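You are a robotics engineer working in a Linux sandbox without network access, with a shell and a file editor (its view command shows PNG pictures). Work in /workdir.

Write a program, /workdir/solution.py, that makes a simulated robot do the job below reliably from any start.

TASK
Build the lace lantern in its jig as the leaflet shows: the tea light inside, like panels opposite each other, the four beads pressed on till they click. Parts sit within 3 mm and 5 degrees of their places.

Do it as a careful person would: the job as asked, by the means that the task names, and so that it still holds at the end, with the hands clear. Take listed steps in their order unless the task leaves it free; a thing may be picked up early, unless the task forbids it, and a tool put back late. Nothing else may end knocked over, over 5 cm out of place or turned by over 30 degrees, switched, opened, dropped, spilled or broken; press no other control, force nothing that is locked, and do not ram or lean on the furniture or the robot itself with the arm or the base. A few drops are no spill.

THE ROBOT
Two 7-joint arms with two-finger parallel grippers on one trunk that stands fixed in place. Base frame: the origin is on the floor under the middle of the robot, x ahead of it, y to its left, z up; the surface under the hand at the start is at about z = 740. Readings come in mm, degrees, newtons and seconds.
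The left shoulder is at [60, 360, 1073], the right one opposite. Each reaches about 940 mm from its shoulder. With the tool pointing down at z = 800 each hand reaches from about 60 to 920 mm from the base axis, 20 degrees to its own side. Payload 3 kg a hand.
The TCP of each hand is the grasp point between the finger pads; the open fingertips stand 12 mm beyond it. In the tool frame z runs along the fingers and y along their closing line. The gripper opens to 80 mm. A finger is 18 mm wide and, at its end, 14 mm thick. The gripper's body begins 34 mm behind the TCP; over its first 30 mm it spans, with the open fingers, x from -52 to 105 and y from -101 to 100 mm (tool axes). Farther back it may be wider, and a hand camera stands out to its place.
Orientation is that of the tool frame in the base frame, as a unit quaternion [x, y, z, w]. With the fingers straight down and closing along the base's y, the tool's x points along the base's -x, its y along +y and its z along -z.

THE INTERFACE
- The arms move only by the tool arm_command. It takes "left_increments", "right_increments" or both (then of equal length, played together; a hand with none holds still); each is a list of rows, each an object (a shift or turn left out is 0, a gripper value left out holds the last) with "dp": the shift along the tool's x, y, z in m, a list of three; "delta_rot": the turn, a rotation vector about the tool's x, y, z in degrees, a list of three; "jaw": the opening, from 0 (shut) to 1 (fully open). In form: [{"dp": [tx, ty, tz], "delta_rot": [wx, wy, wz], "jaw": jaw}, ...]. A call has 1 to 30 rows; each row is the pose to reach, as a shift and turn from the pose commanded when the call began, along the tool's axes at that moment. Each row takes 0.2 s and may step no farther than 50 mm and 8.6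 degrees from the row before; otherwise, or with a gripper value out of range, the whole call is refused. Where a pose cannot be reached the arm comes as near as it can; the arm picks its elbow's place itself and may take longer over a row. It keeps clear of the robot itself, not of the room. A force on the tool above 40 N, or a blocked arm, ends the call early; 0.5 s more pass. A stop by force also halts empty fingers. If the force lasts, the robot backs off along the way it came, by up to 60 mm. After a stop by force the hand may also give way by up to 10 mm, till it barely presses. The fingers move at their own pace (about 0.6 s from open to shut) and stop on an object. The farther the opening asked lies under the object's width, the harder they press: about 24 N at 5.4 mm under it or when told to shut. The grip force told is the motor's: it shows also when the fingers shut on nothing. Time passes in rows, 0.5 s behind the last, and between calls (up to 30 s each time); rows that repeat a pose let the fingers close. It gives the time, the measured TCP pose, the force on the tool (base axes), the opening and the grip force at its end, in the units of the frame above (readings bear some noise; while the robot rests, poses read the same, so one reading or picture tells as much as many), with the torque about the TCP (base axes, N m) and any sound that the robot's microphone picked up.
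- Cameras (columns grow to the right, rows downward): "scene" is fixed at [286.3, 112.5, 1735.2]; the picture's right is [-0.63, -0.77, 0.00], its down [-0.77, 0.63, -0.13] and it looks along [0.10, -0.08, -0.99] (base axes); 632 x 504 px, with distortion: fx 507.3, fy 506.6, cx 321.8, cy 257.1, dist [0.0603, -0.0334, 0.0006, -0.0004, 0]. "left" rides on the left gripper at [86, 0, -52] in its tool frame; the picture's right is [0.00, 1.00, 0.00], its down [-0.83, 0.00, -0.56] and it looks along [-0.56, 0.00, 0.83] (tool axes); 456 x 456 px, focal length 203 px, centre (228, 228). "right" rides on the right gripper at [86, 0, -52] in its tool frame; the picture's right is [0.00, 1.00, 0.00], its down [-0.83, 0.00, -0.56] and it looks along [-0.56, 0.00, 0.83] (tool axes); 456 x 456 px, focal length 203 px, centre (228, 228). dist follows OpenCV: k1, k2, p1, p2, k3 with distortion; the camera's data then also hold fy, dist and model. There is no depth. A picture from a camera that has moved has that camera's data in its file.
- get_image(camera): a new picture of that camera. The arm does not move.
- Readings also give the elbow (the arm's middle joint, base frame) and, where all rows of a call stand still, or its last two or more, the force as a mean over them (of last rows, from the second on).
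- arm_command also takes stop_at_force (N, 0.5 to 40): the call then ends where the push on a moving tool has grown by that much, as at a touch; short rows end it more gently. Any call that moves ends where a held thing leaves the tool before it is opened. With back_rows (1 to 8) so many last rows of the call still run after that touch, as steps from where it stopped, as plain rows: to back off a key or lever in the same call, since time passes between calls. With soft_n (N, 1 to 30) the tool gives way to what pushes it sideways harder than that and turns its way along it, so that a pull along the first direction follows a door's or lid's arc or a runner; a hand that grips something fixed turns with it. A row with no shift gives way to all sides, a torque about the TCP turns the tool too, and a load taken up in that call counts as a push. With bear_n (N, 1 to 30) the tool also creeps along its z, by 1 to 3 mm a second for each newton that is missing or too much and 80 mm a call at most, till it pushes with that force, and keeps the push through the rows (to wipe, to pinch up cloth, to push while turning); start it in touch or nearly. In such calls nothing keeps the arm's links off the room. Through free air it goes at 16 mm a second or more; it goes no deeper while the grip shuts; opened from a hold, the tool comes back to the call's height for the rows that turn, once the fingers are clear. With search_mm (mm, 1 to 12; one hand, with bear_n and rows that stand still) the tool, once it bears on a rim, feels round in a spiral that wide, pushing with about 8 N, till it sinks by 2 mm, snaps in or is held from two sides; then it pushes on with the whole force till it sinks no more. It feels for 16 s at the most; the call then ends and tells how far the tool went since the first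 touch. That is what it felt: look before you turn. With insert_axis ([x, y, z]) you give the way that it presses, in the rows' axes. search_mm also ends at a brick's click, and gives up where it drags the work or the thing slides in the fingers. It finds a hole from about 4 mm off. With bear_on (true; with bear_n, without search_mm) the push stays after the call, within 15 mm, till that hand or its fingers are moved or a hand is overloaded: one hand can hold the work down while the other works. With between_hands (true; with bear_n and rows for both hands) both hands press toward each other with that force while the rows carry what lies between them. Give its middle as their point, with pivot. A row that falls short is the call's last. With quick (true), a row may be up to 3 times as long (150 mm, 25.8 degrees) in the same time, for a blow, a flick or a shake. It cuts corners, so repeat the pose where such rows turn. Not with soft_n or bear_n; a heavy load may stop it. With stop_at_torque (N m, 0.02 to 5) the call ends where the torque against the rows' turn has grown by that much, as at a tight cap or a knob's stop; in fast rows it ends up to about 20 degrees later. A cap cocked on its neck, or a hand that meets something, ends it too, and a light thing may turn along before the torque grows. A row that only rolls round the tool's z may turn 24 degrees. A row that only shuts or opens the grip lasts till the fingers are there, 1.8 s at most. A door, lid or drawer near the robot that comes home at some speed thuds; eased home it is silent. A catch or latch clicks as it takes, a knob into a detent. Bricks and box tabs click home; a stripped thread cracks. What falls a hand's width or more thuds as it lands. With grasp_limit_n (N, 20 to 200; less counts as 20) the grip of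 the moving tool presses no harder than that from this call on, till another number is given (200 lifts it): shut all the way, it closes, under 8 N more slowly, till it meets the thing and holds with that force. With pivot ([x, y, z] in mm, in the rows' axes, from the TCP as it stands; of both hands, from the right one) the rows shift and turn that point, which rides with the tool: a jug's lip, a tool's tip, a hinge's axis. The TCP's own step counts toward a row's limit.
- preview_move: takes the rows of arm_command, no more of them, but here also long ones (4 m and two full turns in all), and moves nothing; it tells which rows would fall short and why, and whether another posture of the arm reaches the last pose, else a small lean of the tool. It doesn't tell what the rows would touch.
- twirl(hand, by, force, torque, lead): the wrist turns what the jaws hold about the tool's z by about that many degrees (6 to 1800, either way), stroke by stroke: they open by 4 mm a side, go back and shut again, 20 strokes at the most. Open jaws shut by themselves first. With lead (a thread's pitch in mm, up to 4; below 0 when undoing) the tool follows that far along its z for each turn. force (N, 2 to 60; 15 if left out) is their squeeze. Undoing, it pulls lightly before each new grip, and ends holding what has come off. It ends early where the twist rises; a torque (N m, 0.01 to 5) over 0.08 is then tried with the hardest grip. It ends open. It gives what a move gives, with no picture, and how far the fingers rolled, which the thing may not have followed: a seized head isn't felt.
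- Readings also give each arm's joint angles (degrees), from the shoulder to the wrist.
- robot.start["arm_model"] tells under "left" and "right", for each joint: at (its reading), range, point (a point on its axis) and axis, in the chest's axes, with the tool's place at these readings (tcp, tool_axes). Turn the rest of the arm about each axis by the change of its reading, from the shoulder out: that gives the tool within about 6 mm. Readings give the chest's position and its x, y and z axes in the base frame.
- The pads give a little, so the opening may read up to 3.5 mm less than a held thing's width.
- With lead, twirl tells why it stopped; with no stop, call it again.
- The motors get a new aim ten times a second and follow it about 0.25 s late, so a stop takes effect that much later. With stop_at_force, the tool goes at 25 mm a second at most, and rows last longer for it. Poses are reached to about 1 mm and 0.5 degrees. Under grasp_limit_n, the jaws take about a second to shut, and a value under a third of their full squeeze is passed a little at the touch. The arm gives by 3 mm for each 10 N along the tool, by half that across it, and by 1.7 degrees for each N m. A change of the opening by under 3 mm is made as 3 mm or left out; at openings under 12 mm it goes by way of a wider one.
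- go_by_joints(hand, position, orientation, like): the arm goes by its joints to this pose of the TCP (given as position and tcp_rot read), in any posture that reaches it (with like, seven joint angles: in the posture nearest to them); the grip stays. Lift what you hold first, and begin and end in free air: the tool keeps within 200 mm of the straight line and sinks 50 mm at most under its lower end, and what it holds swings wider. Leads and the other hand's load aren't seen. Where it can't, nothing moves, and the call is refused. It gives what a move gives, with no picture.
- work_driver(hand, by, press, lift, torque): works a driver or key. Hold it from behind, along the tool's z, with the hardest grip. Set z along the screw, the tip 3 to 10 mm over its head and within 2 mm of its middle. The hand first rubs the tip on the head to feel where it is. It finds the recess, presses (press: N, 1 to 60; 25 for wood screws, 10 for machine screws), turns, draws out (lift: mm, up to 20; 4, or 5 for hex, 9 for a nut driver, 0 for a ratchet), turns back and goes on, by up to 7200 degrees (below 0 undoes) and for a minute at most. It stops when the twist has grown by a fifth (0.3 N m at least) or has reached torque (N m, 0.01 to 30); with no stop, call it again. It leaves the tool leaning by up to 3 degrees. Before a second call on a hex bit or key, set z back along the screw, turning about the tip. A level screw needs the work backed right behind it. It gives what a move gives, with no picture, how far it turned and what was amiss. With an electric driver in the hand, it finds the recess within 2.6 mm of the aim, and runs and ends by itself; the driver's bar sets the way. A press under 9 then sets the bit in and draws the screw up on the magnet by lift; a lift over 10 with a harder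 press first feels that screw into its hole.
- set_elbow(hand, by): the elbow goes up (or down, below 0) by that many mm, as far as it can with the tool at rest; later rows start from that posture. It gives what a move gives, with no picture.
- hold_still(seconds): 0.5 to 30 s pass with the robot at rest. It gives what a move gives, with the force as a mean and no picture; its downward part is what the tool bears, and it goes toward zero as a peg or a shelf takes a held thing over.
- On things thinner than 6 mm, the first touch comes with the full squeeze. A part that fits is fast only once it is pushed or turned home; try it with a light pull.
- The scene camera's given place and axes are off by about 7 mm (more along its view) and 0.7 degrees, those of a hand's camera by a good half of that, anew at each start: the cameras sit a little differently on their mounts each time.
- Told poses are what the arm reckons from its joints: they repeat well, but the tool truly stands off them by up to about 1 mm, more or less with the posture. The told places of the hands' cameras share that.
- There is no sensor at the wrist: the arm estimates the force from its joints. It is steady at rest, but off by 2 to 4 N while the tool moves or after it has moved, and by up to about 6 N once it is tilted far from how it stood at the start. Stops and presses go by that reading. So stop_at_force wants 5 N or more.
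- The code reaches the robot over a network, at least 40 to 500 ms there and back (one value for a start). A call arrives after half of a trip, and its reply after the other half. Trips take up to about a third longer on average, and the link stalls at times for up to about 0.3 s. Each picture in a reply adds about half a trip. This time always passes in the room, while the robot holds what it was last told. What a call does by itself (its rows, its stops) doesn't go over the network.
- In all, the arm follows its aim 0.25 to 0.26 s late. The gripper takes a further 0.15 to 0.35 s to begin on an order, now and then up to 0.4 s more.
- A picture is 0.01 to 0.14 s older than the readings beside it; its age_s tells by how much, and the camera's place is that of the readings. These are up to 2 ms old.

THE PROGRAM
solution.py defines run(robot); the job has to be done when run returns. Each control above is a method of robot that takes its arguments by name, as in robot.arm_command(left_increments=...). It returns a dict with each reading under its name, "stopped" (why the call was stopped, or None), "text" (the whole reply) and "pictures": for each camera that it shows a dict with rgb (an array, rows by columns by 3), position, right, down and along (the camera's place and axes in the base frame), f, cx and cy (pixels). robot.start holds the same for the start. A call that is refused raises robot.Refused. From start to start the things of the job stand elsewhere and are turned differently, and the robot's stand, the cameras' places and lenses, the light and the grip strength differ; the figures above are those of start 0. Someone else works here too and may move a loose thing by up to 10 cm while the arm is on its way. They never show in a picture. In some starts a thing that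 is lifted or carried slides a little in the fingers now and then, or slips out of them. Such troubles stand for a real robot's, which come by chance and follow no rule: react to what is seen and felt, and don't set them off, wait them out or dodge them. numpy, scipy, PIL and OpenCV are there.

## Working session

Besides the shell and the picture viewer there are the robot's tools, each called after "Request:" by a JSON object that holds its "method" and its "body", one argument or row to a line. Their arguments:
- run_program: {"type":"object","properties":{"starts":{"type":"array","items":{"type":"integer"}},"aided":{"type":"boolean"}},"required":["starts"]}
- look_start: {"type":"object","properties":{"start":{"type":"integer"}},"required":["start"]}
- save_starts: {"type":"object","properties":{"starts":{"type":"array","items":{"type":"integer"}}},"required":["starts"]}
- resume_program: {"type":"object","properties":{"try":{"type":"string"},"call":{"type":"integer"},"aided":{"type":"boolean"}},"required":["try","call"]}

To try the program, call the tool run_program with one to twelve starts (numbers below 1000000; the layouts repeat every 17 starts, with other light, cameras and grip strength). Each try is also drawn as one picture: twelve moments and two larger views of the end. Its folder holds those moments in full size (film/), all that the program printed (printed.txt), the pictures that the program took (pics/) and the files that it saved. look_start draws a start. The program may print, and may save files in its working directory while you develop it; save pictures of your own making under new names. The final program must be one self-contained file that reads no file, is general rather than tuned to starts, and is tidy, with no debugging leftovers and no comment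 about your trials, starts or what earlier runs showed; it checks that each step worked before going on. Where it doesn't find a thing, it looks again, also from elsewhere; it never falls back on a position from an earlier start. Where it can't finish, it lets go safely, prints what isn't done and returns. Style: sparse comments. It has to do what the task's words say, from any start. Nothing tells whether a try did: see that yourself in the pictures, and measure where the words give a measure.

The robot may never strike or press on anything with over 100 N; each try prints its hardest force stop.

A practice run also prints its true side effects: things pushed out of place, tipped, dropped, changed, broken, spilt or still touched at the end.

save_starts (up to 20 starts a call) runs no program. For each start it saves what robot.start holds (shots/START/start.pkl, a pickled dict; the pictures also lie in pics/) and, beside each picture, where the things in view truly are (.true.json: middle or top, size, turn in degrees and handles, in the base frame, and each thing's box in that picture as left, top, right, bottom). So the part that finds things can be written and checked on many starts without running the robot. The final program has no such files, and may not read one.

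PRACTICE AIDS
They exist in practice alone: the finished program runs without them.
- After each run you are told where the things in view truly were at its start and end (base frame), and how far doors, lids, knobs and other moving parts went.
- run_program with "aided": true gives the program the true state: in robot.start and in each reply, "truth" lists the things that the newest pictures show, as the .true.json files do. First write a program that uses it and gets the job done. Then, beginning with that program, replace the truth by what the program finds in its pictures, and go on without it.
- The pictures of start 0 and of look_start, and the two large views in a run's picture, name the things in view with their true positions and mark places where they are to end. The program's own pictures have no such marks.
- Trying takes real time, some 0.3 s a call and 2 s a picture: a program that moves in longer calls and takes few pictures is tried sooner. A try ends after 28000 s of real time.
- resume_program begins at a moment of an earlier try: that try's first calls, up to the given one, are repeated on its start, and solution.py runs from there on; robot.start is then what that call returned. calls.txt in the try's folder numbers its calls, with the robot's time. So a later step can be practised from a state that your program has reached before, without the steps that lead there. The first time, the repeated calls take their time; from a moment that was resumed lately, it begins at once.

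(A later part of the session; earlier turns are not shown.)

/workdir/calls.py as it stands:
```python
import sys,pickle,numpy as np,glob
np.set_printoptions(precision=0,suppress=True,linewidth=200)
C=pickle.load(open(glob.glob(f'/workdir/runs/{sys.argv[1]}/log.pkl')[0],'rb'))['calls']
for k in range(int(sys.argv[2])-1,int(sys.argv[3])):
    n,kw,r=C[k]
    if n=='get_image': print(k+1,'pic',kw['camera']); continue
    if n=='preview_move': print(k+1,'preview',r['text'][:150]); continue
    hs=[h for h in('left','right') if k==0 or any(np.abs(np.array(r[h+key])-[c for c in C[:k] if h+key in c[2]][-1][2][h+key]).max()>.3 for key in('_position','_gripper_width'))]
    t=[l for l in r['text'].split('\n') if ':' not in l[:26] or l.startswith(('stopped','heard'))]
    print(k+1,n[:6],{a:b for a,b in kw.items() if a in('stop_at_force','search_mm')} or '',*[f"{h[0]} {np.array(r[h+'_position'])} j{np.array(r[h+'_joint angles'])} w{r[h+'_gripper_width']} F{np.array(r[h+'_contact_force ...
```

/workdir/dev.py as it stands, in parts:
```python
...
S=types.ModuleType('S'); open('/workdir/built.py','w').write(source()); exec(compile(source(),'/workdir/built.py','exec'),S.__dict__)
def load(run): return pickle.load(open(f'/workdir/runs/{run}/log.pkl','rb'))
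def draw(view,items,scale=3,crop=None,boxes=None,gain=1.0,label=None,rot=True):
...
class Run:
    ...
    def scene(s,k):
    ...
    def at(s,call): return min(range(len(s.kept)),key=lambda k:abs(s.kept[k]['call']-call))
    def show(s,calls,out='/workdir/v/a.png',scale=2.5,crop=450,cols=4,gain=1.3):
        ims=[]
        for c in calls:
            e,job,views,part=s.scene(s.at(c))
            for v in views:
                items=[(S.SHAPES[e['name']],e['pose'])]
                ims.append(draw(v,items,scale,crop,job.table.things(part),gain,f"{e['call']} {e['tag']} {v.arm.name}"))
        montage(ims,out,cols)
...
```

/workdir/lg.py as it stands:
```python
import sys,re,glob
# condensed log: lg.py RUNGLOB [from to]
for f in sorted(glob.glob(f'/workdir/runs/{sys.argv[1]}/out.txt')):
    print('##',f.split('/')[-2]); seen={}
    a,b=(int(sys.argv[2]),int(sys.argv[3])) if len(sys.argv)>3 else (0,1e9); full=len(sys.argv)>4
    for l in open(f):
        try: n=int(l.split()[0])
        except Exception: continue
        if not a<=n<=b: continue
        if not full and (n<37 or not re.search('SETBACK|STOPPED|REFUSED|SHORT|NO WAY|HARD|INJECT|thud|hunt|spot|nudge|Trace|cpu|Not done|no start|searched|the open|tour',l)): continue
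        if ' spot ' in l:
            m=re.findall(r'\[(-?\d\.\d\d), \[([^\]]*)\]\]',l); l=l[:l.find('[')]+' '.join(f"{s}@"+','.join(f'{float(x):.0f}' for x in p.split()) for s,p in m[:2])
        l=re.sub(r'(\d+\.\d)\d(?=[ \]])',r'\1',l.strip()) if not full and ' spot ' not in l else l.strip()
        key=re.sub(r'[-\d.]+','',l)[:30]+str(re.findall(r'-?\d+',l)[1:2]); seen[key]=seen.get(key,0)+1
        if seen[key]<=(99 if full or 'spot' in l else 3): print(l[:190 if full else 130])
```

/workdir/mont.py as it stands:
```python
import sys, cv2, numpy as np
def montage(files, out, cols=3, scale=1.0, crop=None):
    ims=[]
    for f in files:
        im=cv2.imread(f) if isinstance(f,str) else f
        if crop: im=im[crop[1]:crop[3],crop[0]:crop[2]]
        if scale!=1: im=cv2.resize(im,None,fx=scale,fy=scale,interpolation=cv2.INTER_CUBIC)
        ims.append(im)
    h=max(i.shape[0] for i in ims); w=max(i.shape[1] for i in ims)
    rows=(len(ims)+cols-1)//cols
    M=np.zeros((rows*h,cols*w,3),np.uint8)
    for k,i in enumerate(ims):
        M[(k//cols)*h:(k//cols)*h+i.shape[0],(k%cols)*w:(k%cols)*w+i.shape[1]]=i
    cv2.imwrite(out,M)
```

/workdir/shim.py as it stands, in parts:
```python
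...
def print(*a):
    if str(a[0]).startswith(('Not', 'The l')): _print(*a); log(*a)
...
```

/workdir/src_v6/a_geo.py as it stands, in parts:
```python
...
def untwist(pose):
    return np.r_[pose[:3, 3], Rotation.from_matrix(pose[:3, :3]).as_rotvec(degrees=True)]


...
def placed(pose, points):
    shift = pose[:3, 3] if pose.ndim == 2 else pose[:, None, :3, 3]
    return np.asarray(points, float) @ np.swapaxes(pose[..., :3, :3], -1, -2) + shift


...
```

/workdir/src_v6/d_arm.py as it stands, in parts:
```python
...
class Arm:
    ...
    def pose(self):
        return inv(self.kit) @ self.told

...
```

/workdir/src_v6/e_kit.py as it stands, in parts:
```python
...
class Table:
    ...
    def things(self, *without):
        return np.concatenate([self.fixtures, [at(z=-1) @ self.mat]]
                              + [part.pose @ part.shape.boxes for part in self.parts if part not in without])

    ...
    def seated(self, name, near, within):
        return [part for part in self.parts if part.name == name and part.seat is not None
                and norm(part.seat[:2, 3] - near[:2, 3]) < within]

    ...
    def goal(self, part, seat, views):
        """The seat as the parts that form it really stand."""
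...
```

```bash
cd /workdir; python3 lg.py '029_start*' | grep -v "the open.*None" | cut -c1-125
```

```text
## 029_start1
52 spot bead 0.53@103,52,-18,0,-0,-0 0.53@103,52,-18,-0,-0,-0
61 spot bead 0.38@-198,-244,-26,-0,0,-0 0.38@-198,-244,-26,-0,0,-0
73 INJECT tea light 0.5 [-65.0 25.5 44.4]
76 SETBACK tea light it slipped out of the fingers
80 hunt tea light [-63.6 15.0 -6. ] [-68.3 -9.5 -18. ] [-64.9 25.9 0. ] [-131.3 40.7 1.2]
89 spot tea light 0.65@-97,24,9,-161,-14,69 0.34@-104,23,-18,-0,0,0
89 into the open tea light [-110.9 24.6 -4.0] 15.86
118 spot tea light 0.73@-169,39,-18,-0,-0,0 0.70@-169,39,-17,-0,0,-0
152 into the open bead [102.5 52.0 -8.0] 2.86
183 spot bead 0.78@-150,40,-18,0,0,-75 0.78@-150,40,-18,-0,-0,0
193 INJECT post 0.5 [ 43.9 62.2 142.9]
194 HEARD [heard: thud]
196 SETBACK post it slipped out of the fingers
199 hunt post [ -8.0 137.1 35.4] [42.6 60.1 0. ] [ -0.8 189.7 47.4]
207 spot post 0.41@49,100,4,-90,51,87 0.05@-4,190,-4,1,0,-17
279 INJECT post 0.3 [16.1 98.9 70.6]
282 SETBACK post it slipped out of the fingers
285 hunt post [ 8.7 59.1 -0. ] [-26.5 68. -6.7] [ 16.3 100.3 0. ] [ -1.0 129.8 47.4]
294 spot post 0.44@17,101,-4,-0,-0,92 0.43@17,101,-6,0,-0,2
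337 REFUSED left it found no way there; nothing moved [ 26. 2. 0. 146. 69. 16. 78.] [ 27. 9. 0. 141. 97. 50. -145.]
408 NO WAY left [ -4. -23. 1. 137. 0. 66. -94.] [-195.1 88.3 243.6] [ 41. -33. -1. 167. -105. 8. 112.] 10 2 47.0 15
408 NO WAY left [ -4. -23. 1. 137. 0. 66. -94.] [-195.1 88.3 243.6] [ 41. -33. -1. 167. -105. 8. 112.] 10 2 47.0 7
408 NO WAY left [ -4. -23. 1. 137. 0. 66. -94.] [-195.1 88.3 243.6] [ 41. -33. -1. 167. -105. 8. 112.] 10 2 47.0 12
504 INJECT frame 0.6 [-18.1 74.2 163.2]
507 SETBACK frame it slipped out of the fingers
510 hunt frame [-36.6 98.2 -18. ] [-10.5 -41.8 88.4] [19.3 43.0 77.7] [22.4 73.4 0. ] [-110.8 229.3 -6.3]
518 spot frame 0.69@-55,153,-6,-1,-4,32 0.04@2,-11,98,0,0,0
554 INJECT bead 0.7 [ 50.0 -80.9 151.3]
555 HEARD [heard: thud]
557 SETBACK bead it slipped out of the fingers
560 hunt bead [ 49.6 -80.0 0. ] [ 30.0 -224.2 -8.2]
572 spot bead 0.68@50,-81,-18,0,0,0 0.65@50,-80,-18,2,2,0
679 SETBACK bead the hand cannot get at it
692 spot bead 0.69@50,-81,-18,-0,0,-0 0.69@50,-81,-18,-0,-0,-0
692 SETBACK bead the hand cannot get at it
707 spot bead 0.70@50,-81,-18,-0,0,-0 0.70@50,-81,-18,-0,0,0
707 SETBACK bead the hand cannot get at it
722 spot bead 0.68@50,-81,-18,0,0,0 0.68@50,-81,-18,0,0,0
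737 spot bead 0.69@50,-81,-18,0,0,0 0.69@50,-81,-18,0,0,-0
752 spot bead 0.67@50,-81,-18,0,0,0 0.67@50,-81,-18,0,0,0
767 spot bead 0.69@50,-81,-18,0,0,0 0.69@50,-81,-18,-0,0,0
782 spot bead 0.70@50,-81,-17,0,0,0 0.69@50,-81,-18,0,0,0
797 spot bead 0.68@50,-81,-17,0,0,0 0.68@50,-81,-18,0,0,0
812 spot bead 0.68@50,-81,-18,0,0,0 0.68@50,-81,-18,0,0,0
827 spot bead 0.70@50,-81,-18,0,0,0 0.70@50,-81,-18,0,0,0
842 spot bead 0.68@50,-81,-17,0,0,0 0.68@50,-81,-18,-0,0,0
857 spot bead 0.70@50,-81,-17,0,0,0 0.70@50,-81,-18,0,0,-0
872 spot bead 0.70@50,-81,-17,0,0,0 0.70@50,-81,-18,-0,0,-0
887 spot bead 0.69@50,-81,-17,0,0,0 0.69@50,-81,-18,0,0,-0
902 spot bead 0.69@50,-81,-17,0,0,0 0.69@50,-81,-18,-0,0,0
904 Not done: bead, roof
904 cpu 147.7 352.93
## 029_start11
47 spot bead 0.67@-188,99,-18,-0,0,-0 0.67@-188,99,-18,-0,0,-0
60 spot bead 0.37@107,-218,-18,-0,-0,0 0.37@107,-218,-18,-0,-0,-0
424 INJECT bead 0.6 [-78.4 -82.6 134.3]
425 HEARD [heard: thud]
427 SETBACK bead it slipped out of the fingers
430 hunt bead [-75.1 -73.6 -18. ] [ 41.2 -32.1 61.2] [150.9 -53.8 -26. ] [-78.1 -81.7 0. ] [-165.3 -164.1 -8.2]
439 spot bead 0.58@-79,-82,-18,-0,0,-0 0.55@-79,-83,-17,-6,1,0
529 searched 8.7 [ 0.2 -1.9 8.7 -0.4 -0.3 -1.0]
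540 searched 9.1 [-0.0 -2.3 9.1 0.2 -0.2 -0.6]
549 searched 8.7 [ 2.5 -2.0 8.7 0.1 -0.3 -0.8]
558 searched 8.9 [-1.2 -2.1 8.9 0.3 -0.1 -1.0]
569 searched 9.0 [ 2.3 -1.4 9. 0.3 0.1 0.4]
579 searched 9.0 [-1.1 -2.1 9.0 0.1 -0.1 -0.8]
581 SETBACK bead it would not go in
604 spot bead 0.57@-78,-82,-18,-0,0,-0 0.57@-78,-82,-18,0,-0,0
614 INJECT bead 0.0 [-77.8 -75.3 156.9]
615 HEARD [heard: thud]
617 SETBACK bead it slipped out of the fingers
621 hunt bead [ 28.9 -38.1 68.4] [-42.9 -28.2 75.2] [43.6 49.9 10.2] [-80.2 -76.0 0. ] [-77.2 -82.0 -8.1]
626 spot bead 0.29@-8,-8,40,72,50,-89
633 spot bead 0.19@8,-2,40,-102,27,124
642 spot bead 0.15@30,45,116,99,22,-127
656 spot bead 0.62@-79,-76,-18,-0,0,0 0.61@-79,-76,-18,-0,0,-0
656 into the open bead [-78.7 -76.3 -8.1] 10.93
685 spot bead 0.81@-149,1,-18,-0,-0,-0 0.79@-149,1,-18,0,0,-15
751 cpu 104.5 273.34
## 029_start2
66 into the open bead [-83.8 -78.7 -8.1] 6.75
77 INJECT bead 0.1 [-94.1 -64.7 50.2]
80 SETBACK post it slipped out of the fingers
84 hunt bead [-88.3 -53.1 -18. ] [-93.1 -58.7 0. ] [-83.7 -79.0 -8.1]
94 spot bead 0.69@-93,-65,-18,-0,0,0 0.65@-94,-65,-18,4,5,-0
94 into the open bead [ 84.9 -23.8 -8.2] 5.30
123 spot bead 0.77@-151,21,-18,-0,0,75 0.77@-151,21,-18,-0,0,-0
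123 into the open bead [-93.1 -65.2 -8.2] 4.98
150 spot bead 0.77@-149,99,-18,-0,-0,-0 0.76@-149,99,-18,0,-0,-45
191 INJECT post 0.6 [ 13.4 40.9 133.8]
192 HEARD [heard: thud]
194 SETBACK post it slipped out of the fingers
197 hunt post [38.7 49.5 -0. ] [ 79.5 226.1 -18. ] [13.1 42.4 0. ] [ 60.2 189.2 47.3]
205 spot post 0.47@14,42,12,-0,0,-1 0.02@-44,-41,0,-0,1,1
378 INJECT teal panel 0.7 [ 13.7 -3.2 168.5]
381 SETBACK teal panel it slipped out of the fingers
384 hunt teal panel [33.2 -0.1 13.7] [13.5 -2.7 0. ] [ 23.4 -159.0 29.7]
391 spot teal panel 0.21@28,-15,19,31,-31,-87 0.04@6,42,-0,0,-0,-0
399 spot teal panel 0.32@26,-14,10,30,-33,-87 0.02@2,40,-0,-0,0,2
407 spot teal panel 0.02@29,-161,-18,-0,1,90
416 spot teal panel 0.17@26,4,34,30,-38,-92 0.06@-2,38,-0,-0,-0,4
425 spot teal panel 0.09@69,-75,27,7,-45,-29
434 spot teal panel 0.09@32,57,82,64,-61,58 0.09@34,66,82,69,-63,61
443 spot teal panel 0.27@-89,-122,40,74,-60,60
451 spot teal panel 0.22@-88,-124,40,74,-60,61 0.20@-91,-100,44,77,-58,57
460 spot teal panel
469 spot teal panel
478 spot teal panel
487 spot teal panel 0.12@-102,-222,47,-52,94,87
496 spot teal panel
499 SETBACK teal panel it is no longer where it was
502 hunt teal panel [ -4.5 -12.5 46.1 ]
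510 spot teal panel 0.32@27,-7,10,31,-34,-87 0.17@17,-6,17,20,-10,-86
519 spot teal panel 0.27@24,-12,10,29,-34,-90 0.23@28,-1,23,29,-40,-90
528 spot teal panel 0.21@29,-21,34,30,-36,-78
536 spot teal panel 0.21@30,-9,11,33,-22,-92 0.17@25,-14,34,30,-36,-77
544 spot teal panel 0.26@-90,-122,41,75,-60,60 0.26@-88,-100,43,77,-65,63
552 spot teal panel 0.23@-88,-122,41,75,-61,60 0.18@-90,-196,40,-62,78,84
560 spot teal panel 0.31@-83,-98,43,74,-68,60 0.21@-60,-102,46,82,44,-45
569 spot teal panel 0.10@28,-30,88,-66,80,72
577 spot teal panel
586 spot teal panel 0.12@-35,-214,42,-49,-81,-52
594 spot teal panel 0.18@-91,-127,38,67,-54,55
602 spot teal panel 0.20@-92,-127,38,69,-53,58
611 spot teal panel
619 spot teal panel
627 SETBACK teal panel the fingers did not get it
638 spot teal panel 0.31@27,-7,11,31,-34,-87
643 SETBACK teal panel the hand met something on the way down
655 spot teal panel 0.37@21,-5,10,31,-35,-89 0.29@-9,-59,50,-45,-109,-100
693 SETBACK teal panel the hand cannot get at it
703 spot teal panel 0.49@35,-7,3,34,-39,-91 0.33@22,-5,10,31,-35,-89
703 SETBACK teal panel the hand cannot get at it
714 spot teal panel 0.54@35,-7,3,35,-39,-90 0.19@15,-7,23,25,-27,-84
714 SETBACK teal panel the hand cannot get at it
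725 spot teal panel 0.54@35,-7,2,35,-39,-91 0.18@22,-8,16,20,-15,-83
736 spot teal panel 0.54@35,-7,3,35,-39,-91 0.21@16,-7,23,26,-27,-84
747 spot teal panel 0.56@35,-7,2,35,-39,-91 0.19@19,-6,15,19,-11,-86
758 spot teal panel 0.57@35,-7,3,36,-40,-91 0.20@16,-7,22,25,-26,-87
769 spot teal panel 0.58@35,-7,3,36,-40,-91 0.21@16,-8,24,26,-27,-85
780 spot teal panel 0.57@35,-7,3,36,-40,-91
791 spot teal panel 0.58@35,-7,2,36,-40,-92 0.21@17,-8,22,26,-28,-85
802 spot teal panel 0.59@35,-7,2,36,-40,-92 0.17@20,-6,16,20,-13,-87
813 spot teal panel 0.60@35,-7,2,36,-40,-92 0.24@17,-8,25,26,-29,-85
824 spot teal panel 0.59@35,-7,2,36,-41,-92 0.16@21,-7,15,20,-14,-84
835 spot teal panel 0.61@35,-7,2,36,-41,-92 0.53@35,-7,2,35,-39,-91
846 spot teal panel 0.59@35,-7,2,37,-41,-92 0.23@17,-8,25,26,-28,-84
857 spot teal panel 0.61@36,-7,2,37,-41,-92 0.26@-11,-60,44,-47,-103,-102
858 Not done: teal panel, frame, bead, bead, bead, bead, roof
858 cpu 227.0 299.13
## 029_start3
47 spot bead 0.50@-187,-206,-18,-0,0,-0 0.50@-187,-206,-18,-0,0,0
56 spot bead 0.34@-199,-62,-26,-0,-0,-0 0.34@-199,-62,-26,-0,0,-0
105 INJECT post 0.8 [46.0 -2.2 93.9]
108 SETBACK post it slipped out of the fingers
112 hunt post [49.2 -3.6 -0. ] [ -7.1 219.0 -18. ] [ 81.8 493.6 -26. ] [45.8 -2.8 0. ] [ -0.1 189.7 47.4]
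121 spot post 0.45@46,-2,12,0,-0,-1 0.01@43,-40,0,-0,-0,0
160 INJECT post 0.3 [ 36.7 93.7 161.7]
161 HEARD [heard: thud]
163 SETBACK post it slipped out of the fingers
166 hunt post [ 36.6 100.2 -18. ] [ 60.2 222.4 -18. ] [ 52.0 130.4 38.9] [36.7 93. 0. ] [ 59.6 190.3 47.3]
174 spot post 0.45@37,94,-4,-0,0,1 0.44@37,94,-6,-0,1,1
184 STOPPED left stopped (left hand): the held thing left the tool; the commanded pose is now the measured one [-10.6 57.5 17
184 SETBACK post it slipped out of the fingers
187 hunt post [-45.0 139.8 -18. ] [ 73.8 494.9 -26. ] [ 30.1 100.7 77.4] [-10.6 57.5 0. ] [ -0.0 130.0 47.4]
195 spot post 0.41@-28,83,-10,-75,65,74 0.19@34,111,-4,-0,0,63
260 into the open post [-34.8 134.0 -10.2] 4.39
287 spot post 0.41@-185,4,-10,-35,85,35 0.38@-184,4,-10,-36,85,34
295 REFUSED left it found no way there; nothing moved [ 24. 20. 1. 134. 49. 53. 30.] [ 21. 11. 0. 136. 81. 46. -135.]
331 INJECT pink panel 0.6 [ 64.9 -60.3 156.0]
332 HEARD [heard: thud]
334 SETBACK pink panel it slipped out of the fingers
337 hunt pink panel [ 22.8 -130.0 -18. ] [ 64.9 -60.1 0. ] [ 74.5 -159.9 29.4]
345 spot pink panel 0.50@44,-99,20,82,48,-46 0.12@28,-136,-18,-0,0,88
376 SETBACK pink panel the hand cannot get at it
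385 spot pink panel 0.52@44,-99,20,82,48,-46 0.44@46,-195,20,-53,-87,-90
385 SETBACK pink panel the hand cannot get at it
395 spot pink panel 0.53@43,-99,20,82,47,-45 0.48@45,-195,19,-52,-89,-91
395 SETBACK pink panel the hand cannot get at it
405 spot pink panel 0.50@43,-98,20,82,46,-45 0.34@46,-102,30,79,54,-51
415 spot pink panel 0.53@42,-98,20,82,46,-44 0.44@46,-195,20,-53,-87,-90
425 spot pink panel 0.53@44,-193,15,-50,-92,-93 0.52@43,-98,20,83,46,-44
435 spot pink panel 0.54@43,-193,15,-49,-93,-94 0.43@46,-195,21,-53,-87,-90
445 spot pink panel 0.54@43,-193,15,-49,-93,-94 0.53@44,-194,16,-51,-90,-93
455 spot pink panel 0.50@42,-193,15,-50,-93,-94 0.50@45,-195,18,-52,-89,-91
465 spot pink panel 0.52@42,-193,15,-50,-94,-94 0.50@44,-193,14,-49,-93,-94
475 spot pink panel 0.51@42,-193,15,-50,-94,-94 0.44@46,-195,21,-53,-87,-90
485 spot pink panel 0.51@42,-193,15,-50,-94,-94 0.44@46,-196,21,-53,-87,-90
495 spot pink panel 0.51@44,-194,16,-51,-90,-93 0.51@42,-193,15,-50,-94,-94
505 spot pink panel 0.56@44,-194,16,-49,-91,-93 0.37@46,-196,23,-54,-85,-88
515 spot pink panel 0.55@44,-194,16,-50,-91,-93 0.42@46,-196,22,-53,-86,-89
525 spot pink panel 0.55@44,-194,16,-50,-92,-93 0.42@46,-196,21,-54,-86,-90
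526 Not done: pink panel, teal panel, teal panel, frame, bead, bead, bead, bead, roof
526 cpu 135.5 277.91
## 029_start5
47 spot bead 0.56@99,146,-18,-0,-0,-0 0.56@99,146,-18,-0,-0,0
218 INJECT pink panel 0.3 [ 76.1 -104.6 105.0]
219 HEARD [heard: thud]
221 SETBACK pink panel it slipped out of the fingers
224 hunt pink panel [ 54. -19.3 -0. ] [ 90.8 -231.5 -18. ] [ 76.6 -104.6 0. ] [ 74.9 -159.2 29.4 ]
231 spot pink panel 0.62@63,-70,18,-58,-85,-83 0.16@61,-18,-18,0,0,91
261 SETBACK pink panel the hand cannot get at it
270 spot pink panel 0.64@63,-70,18,-58,-85,-84 0.62@63,-70,18,-58,-85,-84
270 SETBACK pink panel the hand cannot get at it
280 spot pink panel 0.66@63,-70,18,-58,-85,-84 0.64@62,26,18,78,54,-53
280 SETBACK pink panel the hand cannot get at it
290 spot pink panel 0.65@63,-70,18,-58,-85,-84 0.63@63,-70,17,-57,-85,-84
300 spot pink panel 0.66@63,-70,18,-57,-85,-84 0.64@63,-70,18,-57,-85,-84
310 spot pink panel 0.66@63,-70,18,-58,-84,-84 0.63@63,-70,17,-58,-84,-84
320 spot pink panel 0.67@63,-70,18,-57,-84,-84 0.65@63,-70,17,-57,-84,-84
330 spot pink panel 0.66@63,-70,18,-58,-84,-84 0.64@62,26,17,77,54,-53
340 spot pink panel 0.65@63,-70,18,-57,-85,-84 0.62@62,26,17,78,54,-53
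350 spot pink panel 0.65@63,-70,17,-57,-85,-84 0.63@62,26,17,78,54,-53
360 spot pink panel 0.67@63,-70,17,-57,-85,-84 0.64@63,-70,17,-57,-85,-84
370 spot pink panel 0.65@63,-70,17,-58,-85,-84 0.62@63,-70,17,-58,-84,-84
380 spot pink panel 0.67@63,-70,17,-58,-85,-84 0.64@63,-70,18,-58,-85,-84
390 spot pink panel 0.67@63,-70,17,-58,-84,-84 0.64@62,26,17,77,54,-53
400 spot pink panel 0.64@63,-70,17,-57,-85,-84 0.61@63,-70,17,-57,-84,-84
410 spot pink panel 0.67@63,-70,17,-57,-84,-84 0.64@62,26,17,78,54,-53
411 Not done: pink panel, teal panel, teal panel, frame, bead, bead, bead, bead, roof
411 cpu 95.5 289.51
## 029_start7
47 spot bead 0.49@-189,-57,-18,-0,0,0 0.48@-189,-57,-18,-0,0,-0
152 INJECT post 0.7 [33. 63.6 61.8]
155 SETBACK post it slipped out of the fingers
159 hunt post [ 40.5 85.6 -18. ] [ 39.1 171.9 -4.5 ] [33.0 63.9 0. ] [ -0.1 130.2 47.5]
168 spot post 0.43@33,79,4,-70,68,69 0.13@53,115,-4,-0,-1,54
206 REFUSED left it found no way there; nothing moved [ 14. -2. 1. 144. 73. 50. 47.] [ 39. 1. 0. 147. 83. 30. -125.]
221 STOPPED left stopped in row 3 (left hand): it sank and bears again, or is held from two sides; the commanded pose is now 
221 searched -0.1 [ 1.6 1.4 -0.1 -0.8 -0.3 -0.0]
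436 INJECT bead 0.8 [-59.9 -27.3 169.4]
439 SETBACK bead it slipped out of the fingers
443 hunt bead [-79.3 -40.3 -18. ] [-167.3 -0.3 -18. ] [40.7 4.8 44.5] [-60.0 -27.0 0. ] [-175.5 24.9 -8.4]
455 spot bead 0.75@-80,-28,-10,-126,2,127 0.72@-80,-28,-10,-115,-16,122
467 INJECT bead 0.4 [-127.9 -58.5 119.0]
468 HEARD [heard: thud]
470 SETBACK bead it slipped out of the fingers
475 hunt bead [-119.6 -74.9 -18. ] [-181.5 -84.5 -18. ] [-128.0 -59.3 0. ] [-188.2 -56.7 -8.0]
483 spot bead 0.71@-128,-59,-18,-0,0,0 0.69@-128,-59,-17,-1,1,-1
550 nudge bead [-90.0 -28. -9.8] right 80.0 [-107.4 -16.0 -0.8 -42.8 159.7 5.6] [-120.9 7.3 -0.8] [-100.0 -10.6 -9.8]
550 NO WAY right [ -8. -32. -1. 144. -0. 68. -98.] [-107.4 -16.0 39.1] [ 73. 18. -14. 154. 33. -6. -3.] 10 0 47.0 15
564 NO WAY right [ 83. 18. -21. 153. 30. -3. 3.] [ -20. -400. 340.] [ -8. -32. -0. 145. 0. 67. -98.] 0 10 47.0 15
584 spot bead 0.76@-84,-13,-10,122,10,-122 0.76@-84,-13,-10,122,11,-122
584 nudge bead [-93.6 -14.4 -9.8] left 0.0 [-102.7 18.0 -0.7 0. 165. -0. ] [-102.7 -58.9 -0.7] [-93.6 -84.4 -9.8]
612 spot bead 0.69@-84,-78,-10,124,8,-124 0.69@-84,-78,-10,124,7,-124
612 into the open bead [-93.4 -79.5 -9.8] 7.57
624 HEARD [heard: thud]
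624 STOPPED left stopped (left hand): the held thing left the tool; the commanded pose is now the measured one [-96.4 -26.9 1
624 SETBACK bead it slipped out of the fingers
628 hunt bead [-82.3 5.5 -18. ] [ -84.1 -107.0 -18. ] [-96.4 -26.9 0. ] [-94.3 -79.8 -9.8]
638 spot bead 0.76@-83,25,-10,100,42,-100 0.75@-83,25,-11,93,41,-111
638 nudge bead [-89.4 18.1 -9.9] left 80.0 [-107.1 5.7 -0.8 42.8 159.7 -5.6] [-145.6 -60.9 -0.8] [-124.4 -42.4 -9.9]
659 spot bead 0.72@-115,-28,-10,32,86,-32 0.69@-115,-28,-10,39,82,-24
659 into the open bead [-107.6 -34.8 -9.8] 9.98
688 spot bead 0.83@36,308,-10,100,42,-101 0.83@37,308,-10,100,42,-101
688 into the open bead [ 29.6 301.4 -10.1] 7.96
713 spot bead 0.76@-10,285,-18,-0,-0,-0 0.73@-10,285,-19,-0,1,0
775 cpu 129.5 278.22
## 029_start8
79 INJECT post 0.5 [29.9 41.7 72.3]
82 SETBACK post it slipped out of the fingers
86 hunt post [ 31.3 78.3 -18. ] [ 31.6 167.4 -4.5 ] [30.2 41.4 0. ] [ 0.0 127.1 47.3]
95 spot post 0.41@30,66,5,-71,69,68 0.12@51,114,-4,0,-1,52
125 into the open post [ 29.9 117.3 4.6] 5.47
154 spot post 0.38@-185,-55,-8,-36,86,35 0.35@-185,-55,-10,-38,83,34
217 into the open post [-149.0 -18.3 -8.6] 5.58
228 INJECT post 0.4 [-133.7 -90.8 99.1]
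229 HEARD [heard: thud]
231 SETBACK post it slipped out of the fingers
235 hunt post [-134.9 -84.3 -18. ] [-162.3 6.2 -18. ] [-150.8 -34.1 0. ] [-149.0 -17.7 -8.6]
243 spot post 0.26@-133,-92,-10,-81,59,78 -0.03@-186,-56,-8,-39,85,37
253 spot post 0.14@-247,-132,-24,-69,79,73 0.06@-38,44,0,0,0,6
264 spot post 0.17@-62,-38,20,1,3,13 -0.02@-39,43,0,1,0,-9
272 spot post -0.01@-42,39,0,-0,0,10 -0.02@-183,-57,-8,-38,85,37
283 spot post 0.07@10,20,35,2,-5,34 -0.01@-43,41,0,-1,-0,0
292 spot post 0.23@22,-43,10,2,-1,42 0.19@-53,-56,10,5,4,75
300 spot post 0.15@-37,-58,99,44,174,-4 0.11@27,-41,10,2,-0,41
308 spot post 0.18@-46,-53,10,5,4,81
317 spot post 0.25@32,-30,133,-162,78,3 0.25@27,49,11,1,-1,60
327 spot post 0.11@34,-29,133,-160,81,2
338 spot post 0.12@30,47,11,1,-2,48
347 spot post 0.15@-245,-382,-16,-63,78,78
355 spot post
365 spot post 0.24@-35,-25,14,-3,3,62
374 spot post 0.01@-41,-31,14,-2,3,50
382 spot post 0.16@17,-132,91,12,3,36 0.10@-6,-182,96,-84,65,78
390 spot post 0.01@14,-132,91,12,4,43
399 spot post 0.13@-235,476,-10,71,80,-73 0.09@-242,81,-7,-70,84,75
407 spot post
407 hunt post
415 spot post 0.09@5,16,42,0,-1,34 0.00@-45,39,0,-0,0,10
423 spot post 0.35@-134,-92,-10,-78,64,84 0.13@-148,-24,-4,0,-0,58
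433 spot post 0.33@-133,-92,-10,-79,64,83 0.31@-133,-92,-10,-81,59,79
441 spot post
451 spot post 0.27@-32,-26,9,-1,-0,13
460 spot post 0.09@22,37,123,171,50,-13 0.05@-34,-33,9,-0,-0,23
468 spot post
477 spot post 0.12@-236,476,-10,72,79,-72 0.10@-241,171,-5,72,79,-72
485 spot post
494 spot post 0.13@-245,-380,-16,-64,79,78
502 spot post 0.17@16,-128,93,10,2,33 0.12@-6,-182,96,-84,64,77
510 spot post 0.04@12,-121,93,10,2,37
670 into the open bead [-74.7 -93.6 -8.1 ] 6.55
681 INJECT bead 0.4 [ -66.8 -107.0 126.4]
682 HEARD [heard: thud]
684 SETBACK frame it slipped out of the fingers
687 hunt bead [ -16.8 -102.0 -18. ] [ -71.5 -120.8 -18. ] [ -67.1 -109.6 0. ] [-74.7 -93.5 -8.1 ]
697 spot bead 0.71@-9,-91,-10,119,15,-120 0.68@-9,-91,-10,117,23,-127
708 INJECT frame 0.4 [-37.9 126.2 159. ]
709 HEARD [heard: thud]
711 SETBACK frame it slipped out of the fingers
714 hunt frame [-37.2 113.9 -18. ] [-105.8 233.3 -18. ] [ 2.4 126. 0. ] [-109.1 230.3 -6.3]
722 spot frame 0.66@-38,126,-8,-7,-8,90 0.06@-108,233,-10,1,-0,2
799 SETBACK bead it is no longer where it was
803 hunt bead [ -5.9 -159.4 -8.2]
812 spot bead 0.54@-6,-160,-18,0,0,0 0.54@-6,-160,-18,0,0,0
877 nudge bead [-18.3 -93.5 -9.8] right 40.0 [ -17.8 -98.6 0.1 -113.4 113.4 25.1] [-94.8 -98.6 0.1] [-88.3 -93.5 -9.8]
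902 spot bead 0.68@-75,-92,-10,-127,1,127 0.68@-75,-92,-10,-127,1,127
902 into the open bead [-84.3 -92.3 -9.9] 15.64
932 spot bead 0.80@-157,-0,-18,0,-0,0 0.78@-157,-0,-17,1,1,-0
943 INJECT bead 0.3 [-121.2 4.5 115.1]
946 SETBACK bead it slipped out of the fingers
950 hunt bead [-84.3 -66.0 -18. ] [-153.7 -25.0 -18. ] [-120.4 3.5 0. ] [-157.5 -0.1 -8.1]
960 spot bead 0.67@-94,-50,-10,17,89,-17 0.65@-94,-50,-10,19,85,-16
960 nudge bead [-84.9 -53.6 -9.8] right 60.0 [-98.7 -56.2 -0.7 -83.3 144.3 10.9] [-139.4 -32.7 -0.7] [-119.6 -33.6 -9.8]
983 spot bead 0.72@-118,-21,-10,42,83,-42 0.71@-119,-22,-10,38,84,-38
983 into the open bead [-112.2 -29.1 -9.9] 5.45
1012 spot bead 0.81@34,308,-10,95,48,-95 0.78@34,308,-10,93,43,-93
1012 into the open bead [ 28.5 300.2 -9.7] 13.22
1040 spot bead 0.71@-155,-1,-18,-0,0,0 0.69@-155,-1,-18,0,2,0
1106 cpu 221.1 363.05
## 029_start9
48 spot bead 0.50@103,-114,-18,-0,-0,-0 0.50@103,-114,-18,0,-0,0
138 searched -1.5 [ 2.6 0.5 -1.5 0.4 0.3 -0.2]
171 STOPPED left stopped in row 3 (left hand): it sank and bears again, or is held from two sides; the commanded pose is now 
171 searched -0.1 [ 0.6 -0.7 -0.1 -0.5 0.5 -0.0]
524 cpu 90.0 272.40
```

```bash
cd /workdir && cat > t42.py <<'EOF'
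import glob,pickle,re,sys,numpy as np
for f in sorted(glob.glob('/workdir/runs/0[12]*/out.txt')):
    run=f.split('/')[-2]
    if int(run[:3])<17: continue
    L=open(f).read().split('\n'); cur=None; inj=False; ev=[]; n=0
    try: calls=pickle.load(open(f.replace('out.txt','log.pkl'),'rb'))['calls']
    except Exception: continue
    for l in L:
        w=l.split()
        if len(w)<2: continue
        if w[1]=='plan': cur=w[2]; arm=[x for x in w if x in('left','right')][0]
        if w[1]=='grip': g=int(w[0]); inj=False; n+=1
        if w[1]=='INJECT': inj=True
        if 'slipped' in l and not inj:
            c=int(w[0]); ev.append(f"{cur}@{calls[c-1][2]['time_s']-calls[g-1][2]['time_s']:.0f}s,z{calls[c-1][2][arm+'_position'][2]-766:.0f}")
    if ev: print(run,n,*ev)
    else: print(run[:3]+run[9:],n,end=' | ')
EOF
python3 t42.py; python3 lg.py '029_start11' 505 545 full
```

```text
0191 17 | 01910 6 | 019_start15 82 bead@8s,z52
019_start2 19 frame@3s,z94
0193 15 | 0194 7 | 019_start5 18 bead@7s,z84 bead@4s,z171
0196 47 | 019_start7 11 post@4s,z160
0198 16 | 02118 10 | 0220 1 | 0230 1 | 0240 1 | 0250 0 | 02618 0 | 02721 22 | 02722 15 | 02723 1 | 02724 15 | 02727 21 | 02732 21 | 02834 15 | 02838 17 | 02840 18 | 028_start44 19 tea@4s,z97 post@3s,z179
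02846 15 | 028_start49 21 post@4s,z297
0291 20 | 02911 19 | 0292 14 | 029_start3 11 post@6s,z173
0295 7 | 029_start7 21 bead@6s,z134
0298 24 | 0299 15 | ## 029_start11
506 plan bead right 7.96 34 [-78.58 -82.2 -8.14] grip [-3.84 -6.64 16.8 ] lean [24.99 25. ]
511 hover 0.58 0.39 [-0.6 -0.79 0.07 0. 0.02 -0. ] nearby [0.39, [-0.62 -0.79 0.08]]
514 grip 15.00 [ 0.22 -0.06 -0.13 0.09 0.38 0.05]
520 watch 4.45 4.69 [ 14.71 255.78 232.41] [ 10. 4. 1. 126. 50. 66. -122.]
523 held 0.19 [ 0.02 0.59 -0.08 -0.08 -0.02 -0. ] 0.18 [ 0.1 0.69 -0.15 -0.1 -0.14 -0. ]
526 held 0.20 [ 0.23 0.4 0.08 -0.05 0.04 -0. ] 0.20 [ 0.4 0.46 -0.05 -0.05 0.27 0. ]
526 check frame 0.36 [ 0.87 -0.44 -0.04 0.02 0.18 -1.57]
528 height 8.70
529 searched 8.77 [ 0.23 -1.95 8.77 -0.43 -0.32 -1.09]
533 held 0.22 [-0.17 0. -0.19 0. 0.01 0. ] 0.22 [-0.22 0. -0.21 0. 0.16 0. ]
536 held 0.18 [-0.17 -0.19 -0.01 0.02 0. 0. ] 0.18 [-0.33 -0.23 0.08 0.03 0.09 0. ]
536 check frame 0.34 [ 0.02 1.1 0.01 -0.26 -0.26 -1.1 ]
539 height 9.14
540 searched 9.17 [-0.09 -2.35 9.17 0.23 -0.26 -0.65]
543 held 0.20 [ 0.19 0.15 0.1 -0.02 0.03 -0. ] 0.20 [ 0.29 0.18 0.05 -0.02 0.21 0. ]
```

```bash
cd /workdir && cat > t43.py <<'EOF'
from dev import *
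R=Run('029_start11'); R.show([511,523,526],cols=5,scale=4,crop=300)
EOF
python3 t43.py;  python3 lg.py '029_start11' 686 725 full
```

```text
## 029_start11
690 hover 0.81 0.70 [ 0.16 -0.13 0.04 0.02 0.03 0. ] nearby [0.70, [ 0.18 -0.14 0.04]]
693 grip 14.80 [ 0.29 -0.2 0.16 -0.02 0.17 0.23]
698 watch 2.46 2.46 [ 28.55 -221.3 238.09] [ 6. 6. 4. 123. 52. 69. -123.]
701 held 0.16 [-0.22 -0.35 -0.05 0.03 -0.01 -0. ] 0.16 [-0.25 -0.39 -0.05 0.03 -0.03 -0. ]
704 held 0.15 [ 0.06 -0.08 -0.06 0.02 0. -0. ] 0.15 [ 0.1 -0.09 -0.09 0.02 -0.01 -0. ]
704 check frame 0.58 [-0.65 -0.21 -0.11 -0.1 -0.11 -0.03]
711 height 1.33
712 HEARD [heard: snap]
712 pressed 0.12 True
717 check bead 0.36 [ 0.24 1.78 -0.32 -0.16 0.11 0. ]
717 placed 0.36
717 == roof 1126.70
721 plan roof right 1.72 34 [ -24.14 -318.4 5.71] grip [-0. 0. 45.] lean [0.2 0.03]
724 hover 0.66 0.54 [ 0.66 -0.39 0.02 0.04 -0.21 -0.06] nearby [0.54, [ 0.71 -0.38 0.02]]
```

View /workdir/v/a.png

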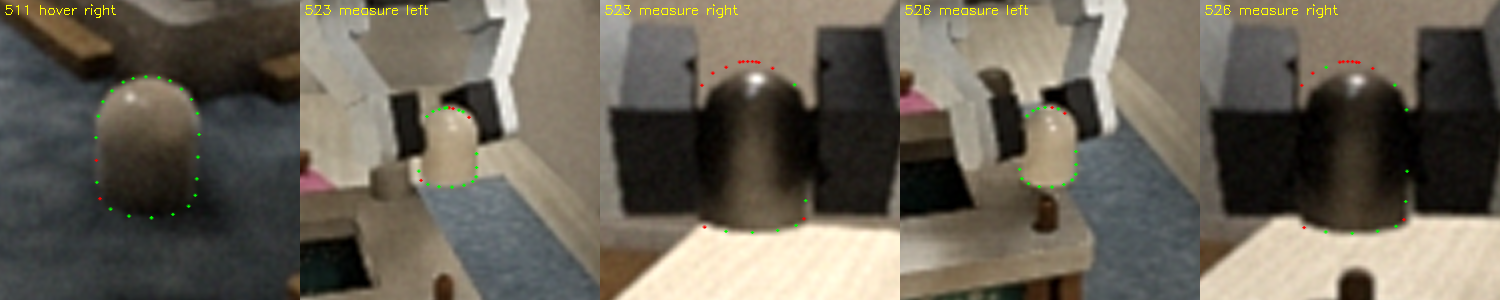

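```bash
cd /workdir && cat > t43.py <<'EOF'
from dev import *
from numpy.linalg import inv
R=Run('029_start11'); ims=[]
for c in (526,536,545,566,704):
    e,J,V,p=R.scene(R.at(c)); T=J.table
    seat=min(S.CORNERS,key=lambda xy:np.linalg.norm(xy-p.pose[:2,3]))
    post=T.seated('post',S.at(*seat),20)[0]; fr=T.seated('frame',S.at(),50)[0]
    g=T.goal(p,S.at(*seat,106),V)
    print(c,seat,'bead',S.untwist(p.pose),'goal',g[:2,3]-seat,'post',S.placed(post.pose,[0,0,115])[:2]-seat, [np.linalg.norm(v.own_error[:3,3]).round(2) for v in V],[(v.pose[:3,3]).round() for v in V])
    if c in(526,566):
      for v in V: ims.append(draw(v,[(post.shape,post.pose) ,(fr.shape,fr.pose),(S.BASE,np.eye(4))],3,450,T.things(post,fr,T.base),1.3))
montage(ims,'/workdir/v/a.png',4)
EOF
python3 t43.py; python3 calls.py 029_start11 526 531 | cut -c1-200
```

```text
526 [-42.  42.] bead [-42.63  40.85 122.49  -0.08   0.53  45.12] goal [2.06 0.69] post [ 0.69 -0.21] [np.float64(0.78), np.float64(0.0)] [array([ 10., 251., 232.]), array([-14., -70., 153.])]
536 [-42.  42.] bead [-42.01  42.25 121.74   0.08   0.28  43.98] goal [0.8  1.94] post [ 0.69 -0.21] [np.float64(0.8), np.float64(0.0)] [array([ 10., 251., 232.]), array([-15., -69., 152.])]
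545 [-42.  42.] bead [-42.83  42.1  122.35   0.15   0.37  43.84] goal [0.9  0.96] post [ 0.69 -0.21] [np.float64(0.82), np.float64(0.0)] [array([ 10., 251., 232.]), array([-16., -69., 152.])]
566 [-42.  42.] bead [-41.89  41.3  122.35  -0.16  -0.14  42.97] goal [0.86 1.75] post [ 0.69 -0.21] [np.float64(0.83), np.float64(0.0)] [array([ 10., 251., 232.]), array([-18., -70., 153.])]
704 [-42.  42.] bead [-41.73  42.08 122.13  -0.07  -0.07 -60.22] goal [-0.64 -0.17] post [ 0.69 -0.21] [np.float64(0.62), np.float64(0.73)] [array([-45., 125., 184.]), array([  28., -230.,  237.])]
526 pic right
527 arm_co  r [517.  20. 900.] j[  34.   20.    2.  122.   40.   36. -101.] w15.0 F[ 2. -0.  2.] right joints allow a turn about the tool's z of: [230.0, -170.0]
528 arm_co {'stop_at_force': 6} r [517.  20. 897.] j[  34.   20.    2.  122.   40.   36. -101.] w15.0 F[ 2. -1.  2.] right joints allow a turn about the tool's z of: [230.0, -170.0] stopped in row 6 (
529 arm_co {'search_mm': 3} r [518.  19. 897.] j[  33.   20.    4.  123.   40.   34. -100.] w15.0 F[2. 0. 6.] right joints allow a turn about the tool's z of: [230.0, -170.0] the right tool went since
530 arm_co  r [517.  18. 914.] j[ 32.  18.   4. 123.  38.  36. -99.] w15.0 F[ 1.  1. -0.] right joints allow a turn about the tool's z of: [220.0, -170.0]
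531 arm_co  r [518.  19. 918.] j[ 33.  17.   4. 123.  38.  36. -98.] w15.0 F[1. 0. 0.] right joints allow a turn about the tool's z of: [220.0, -170.0]
```

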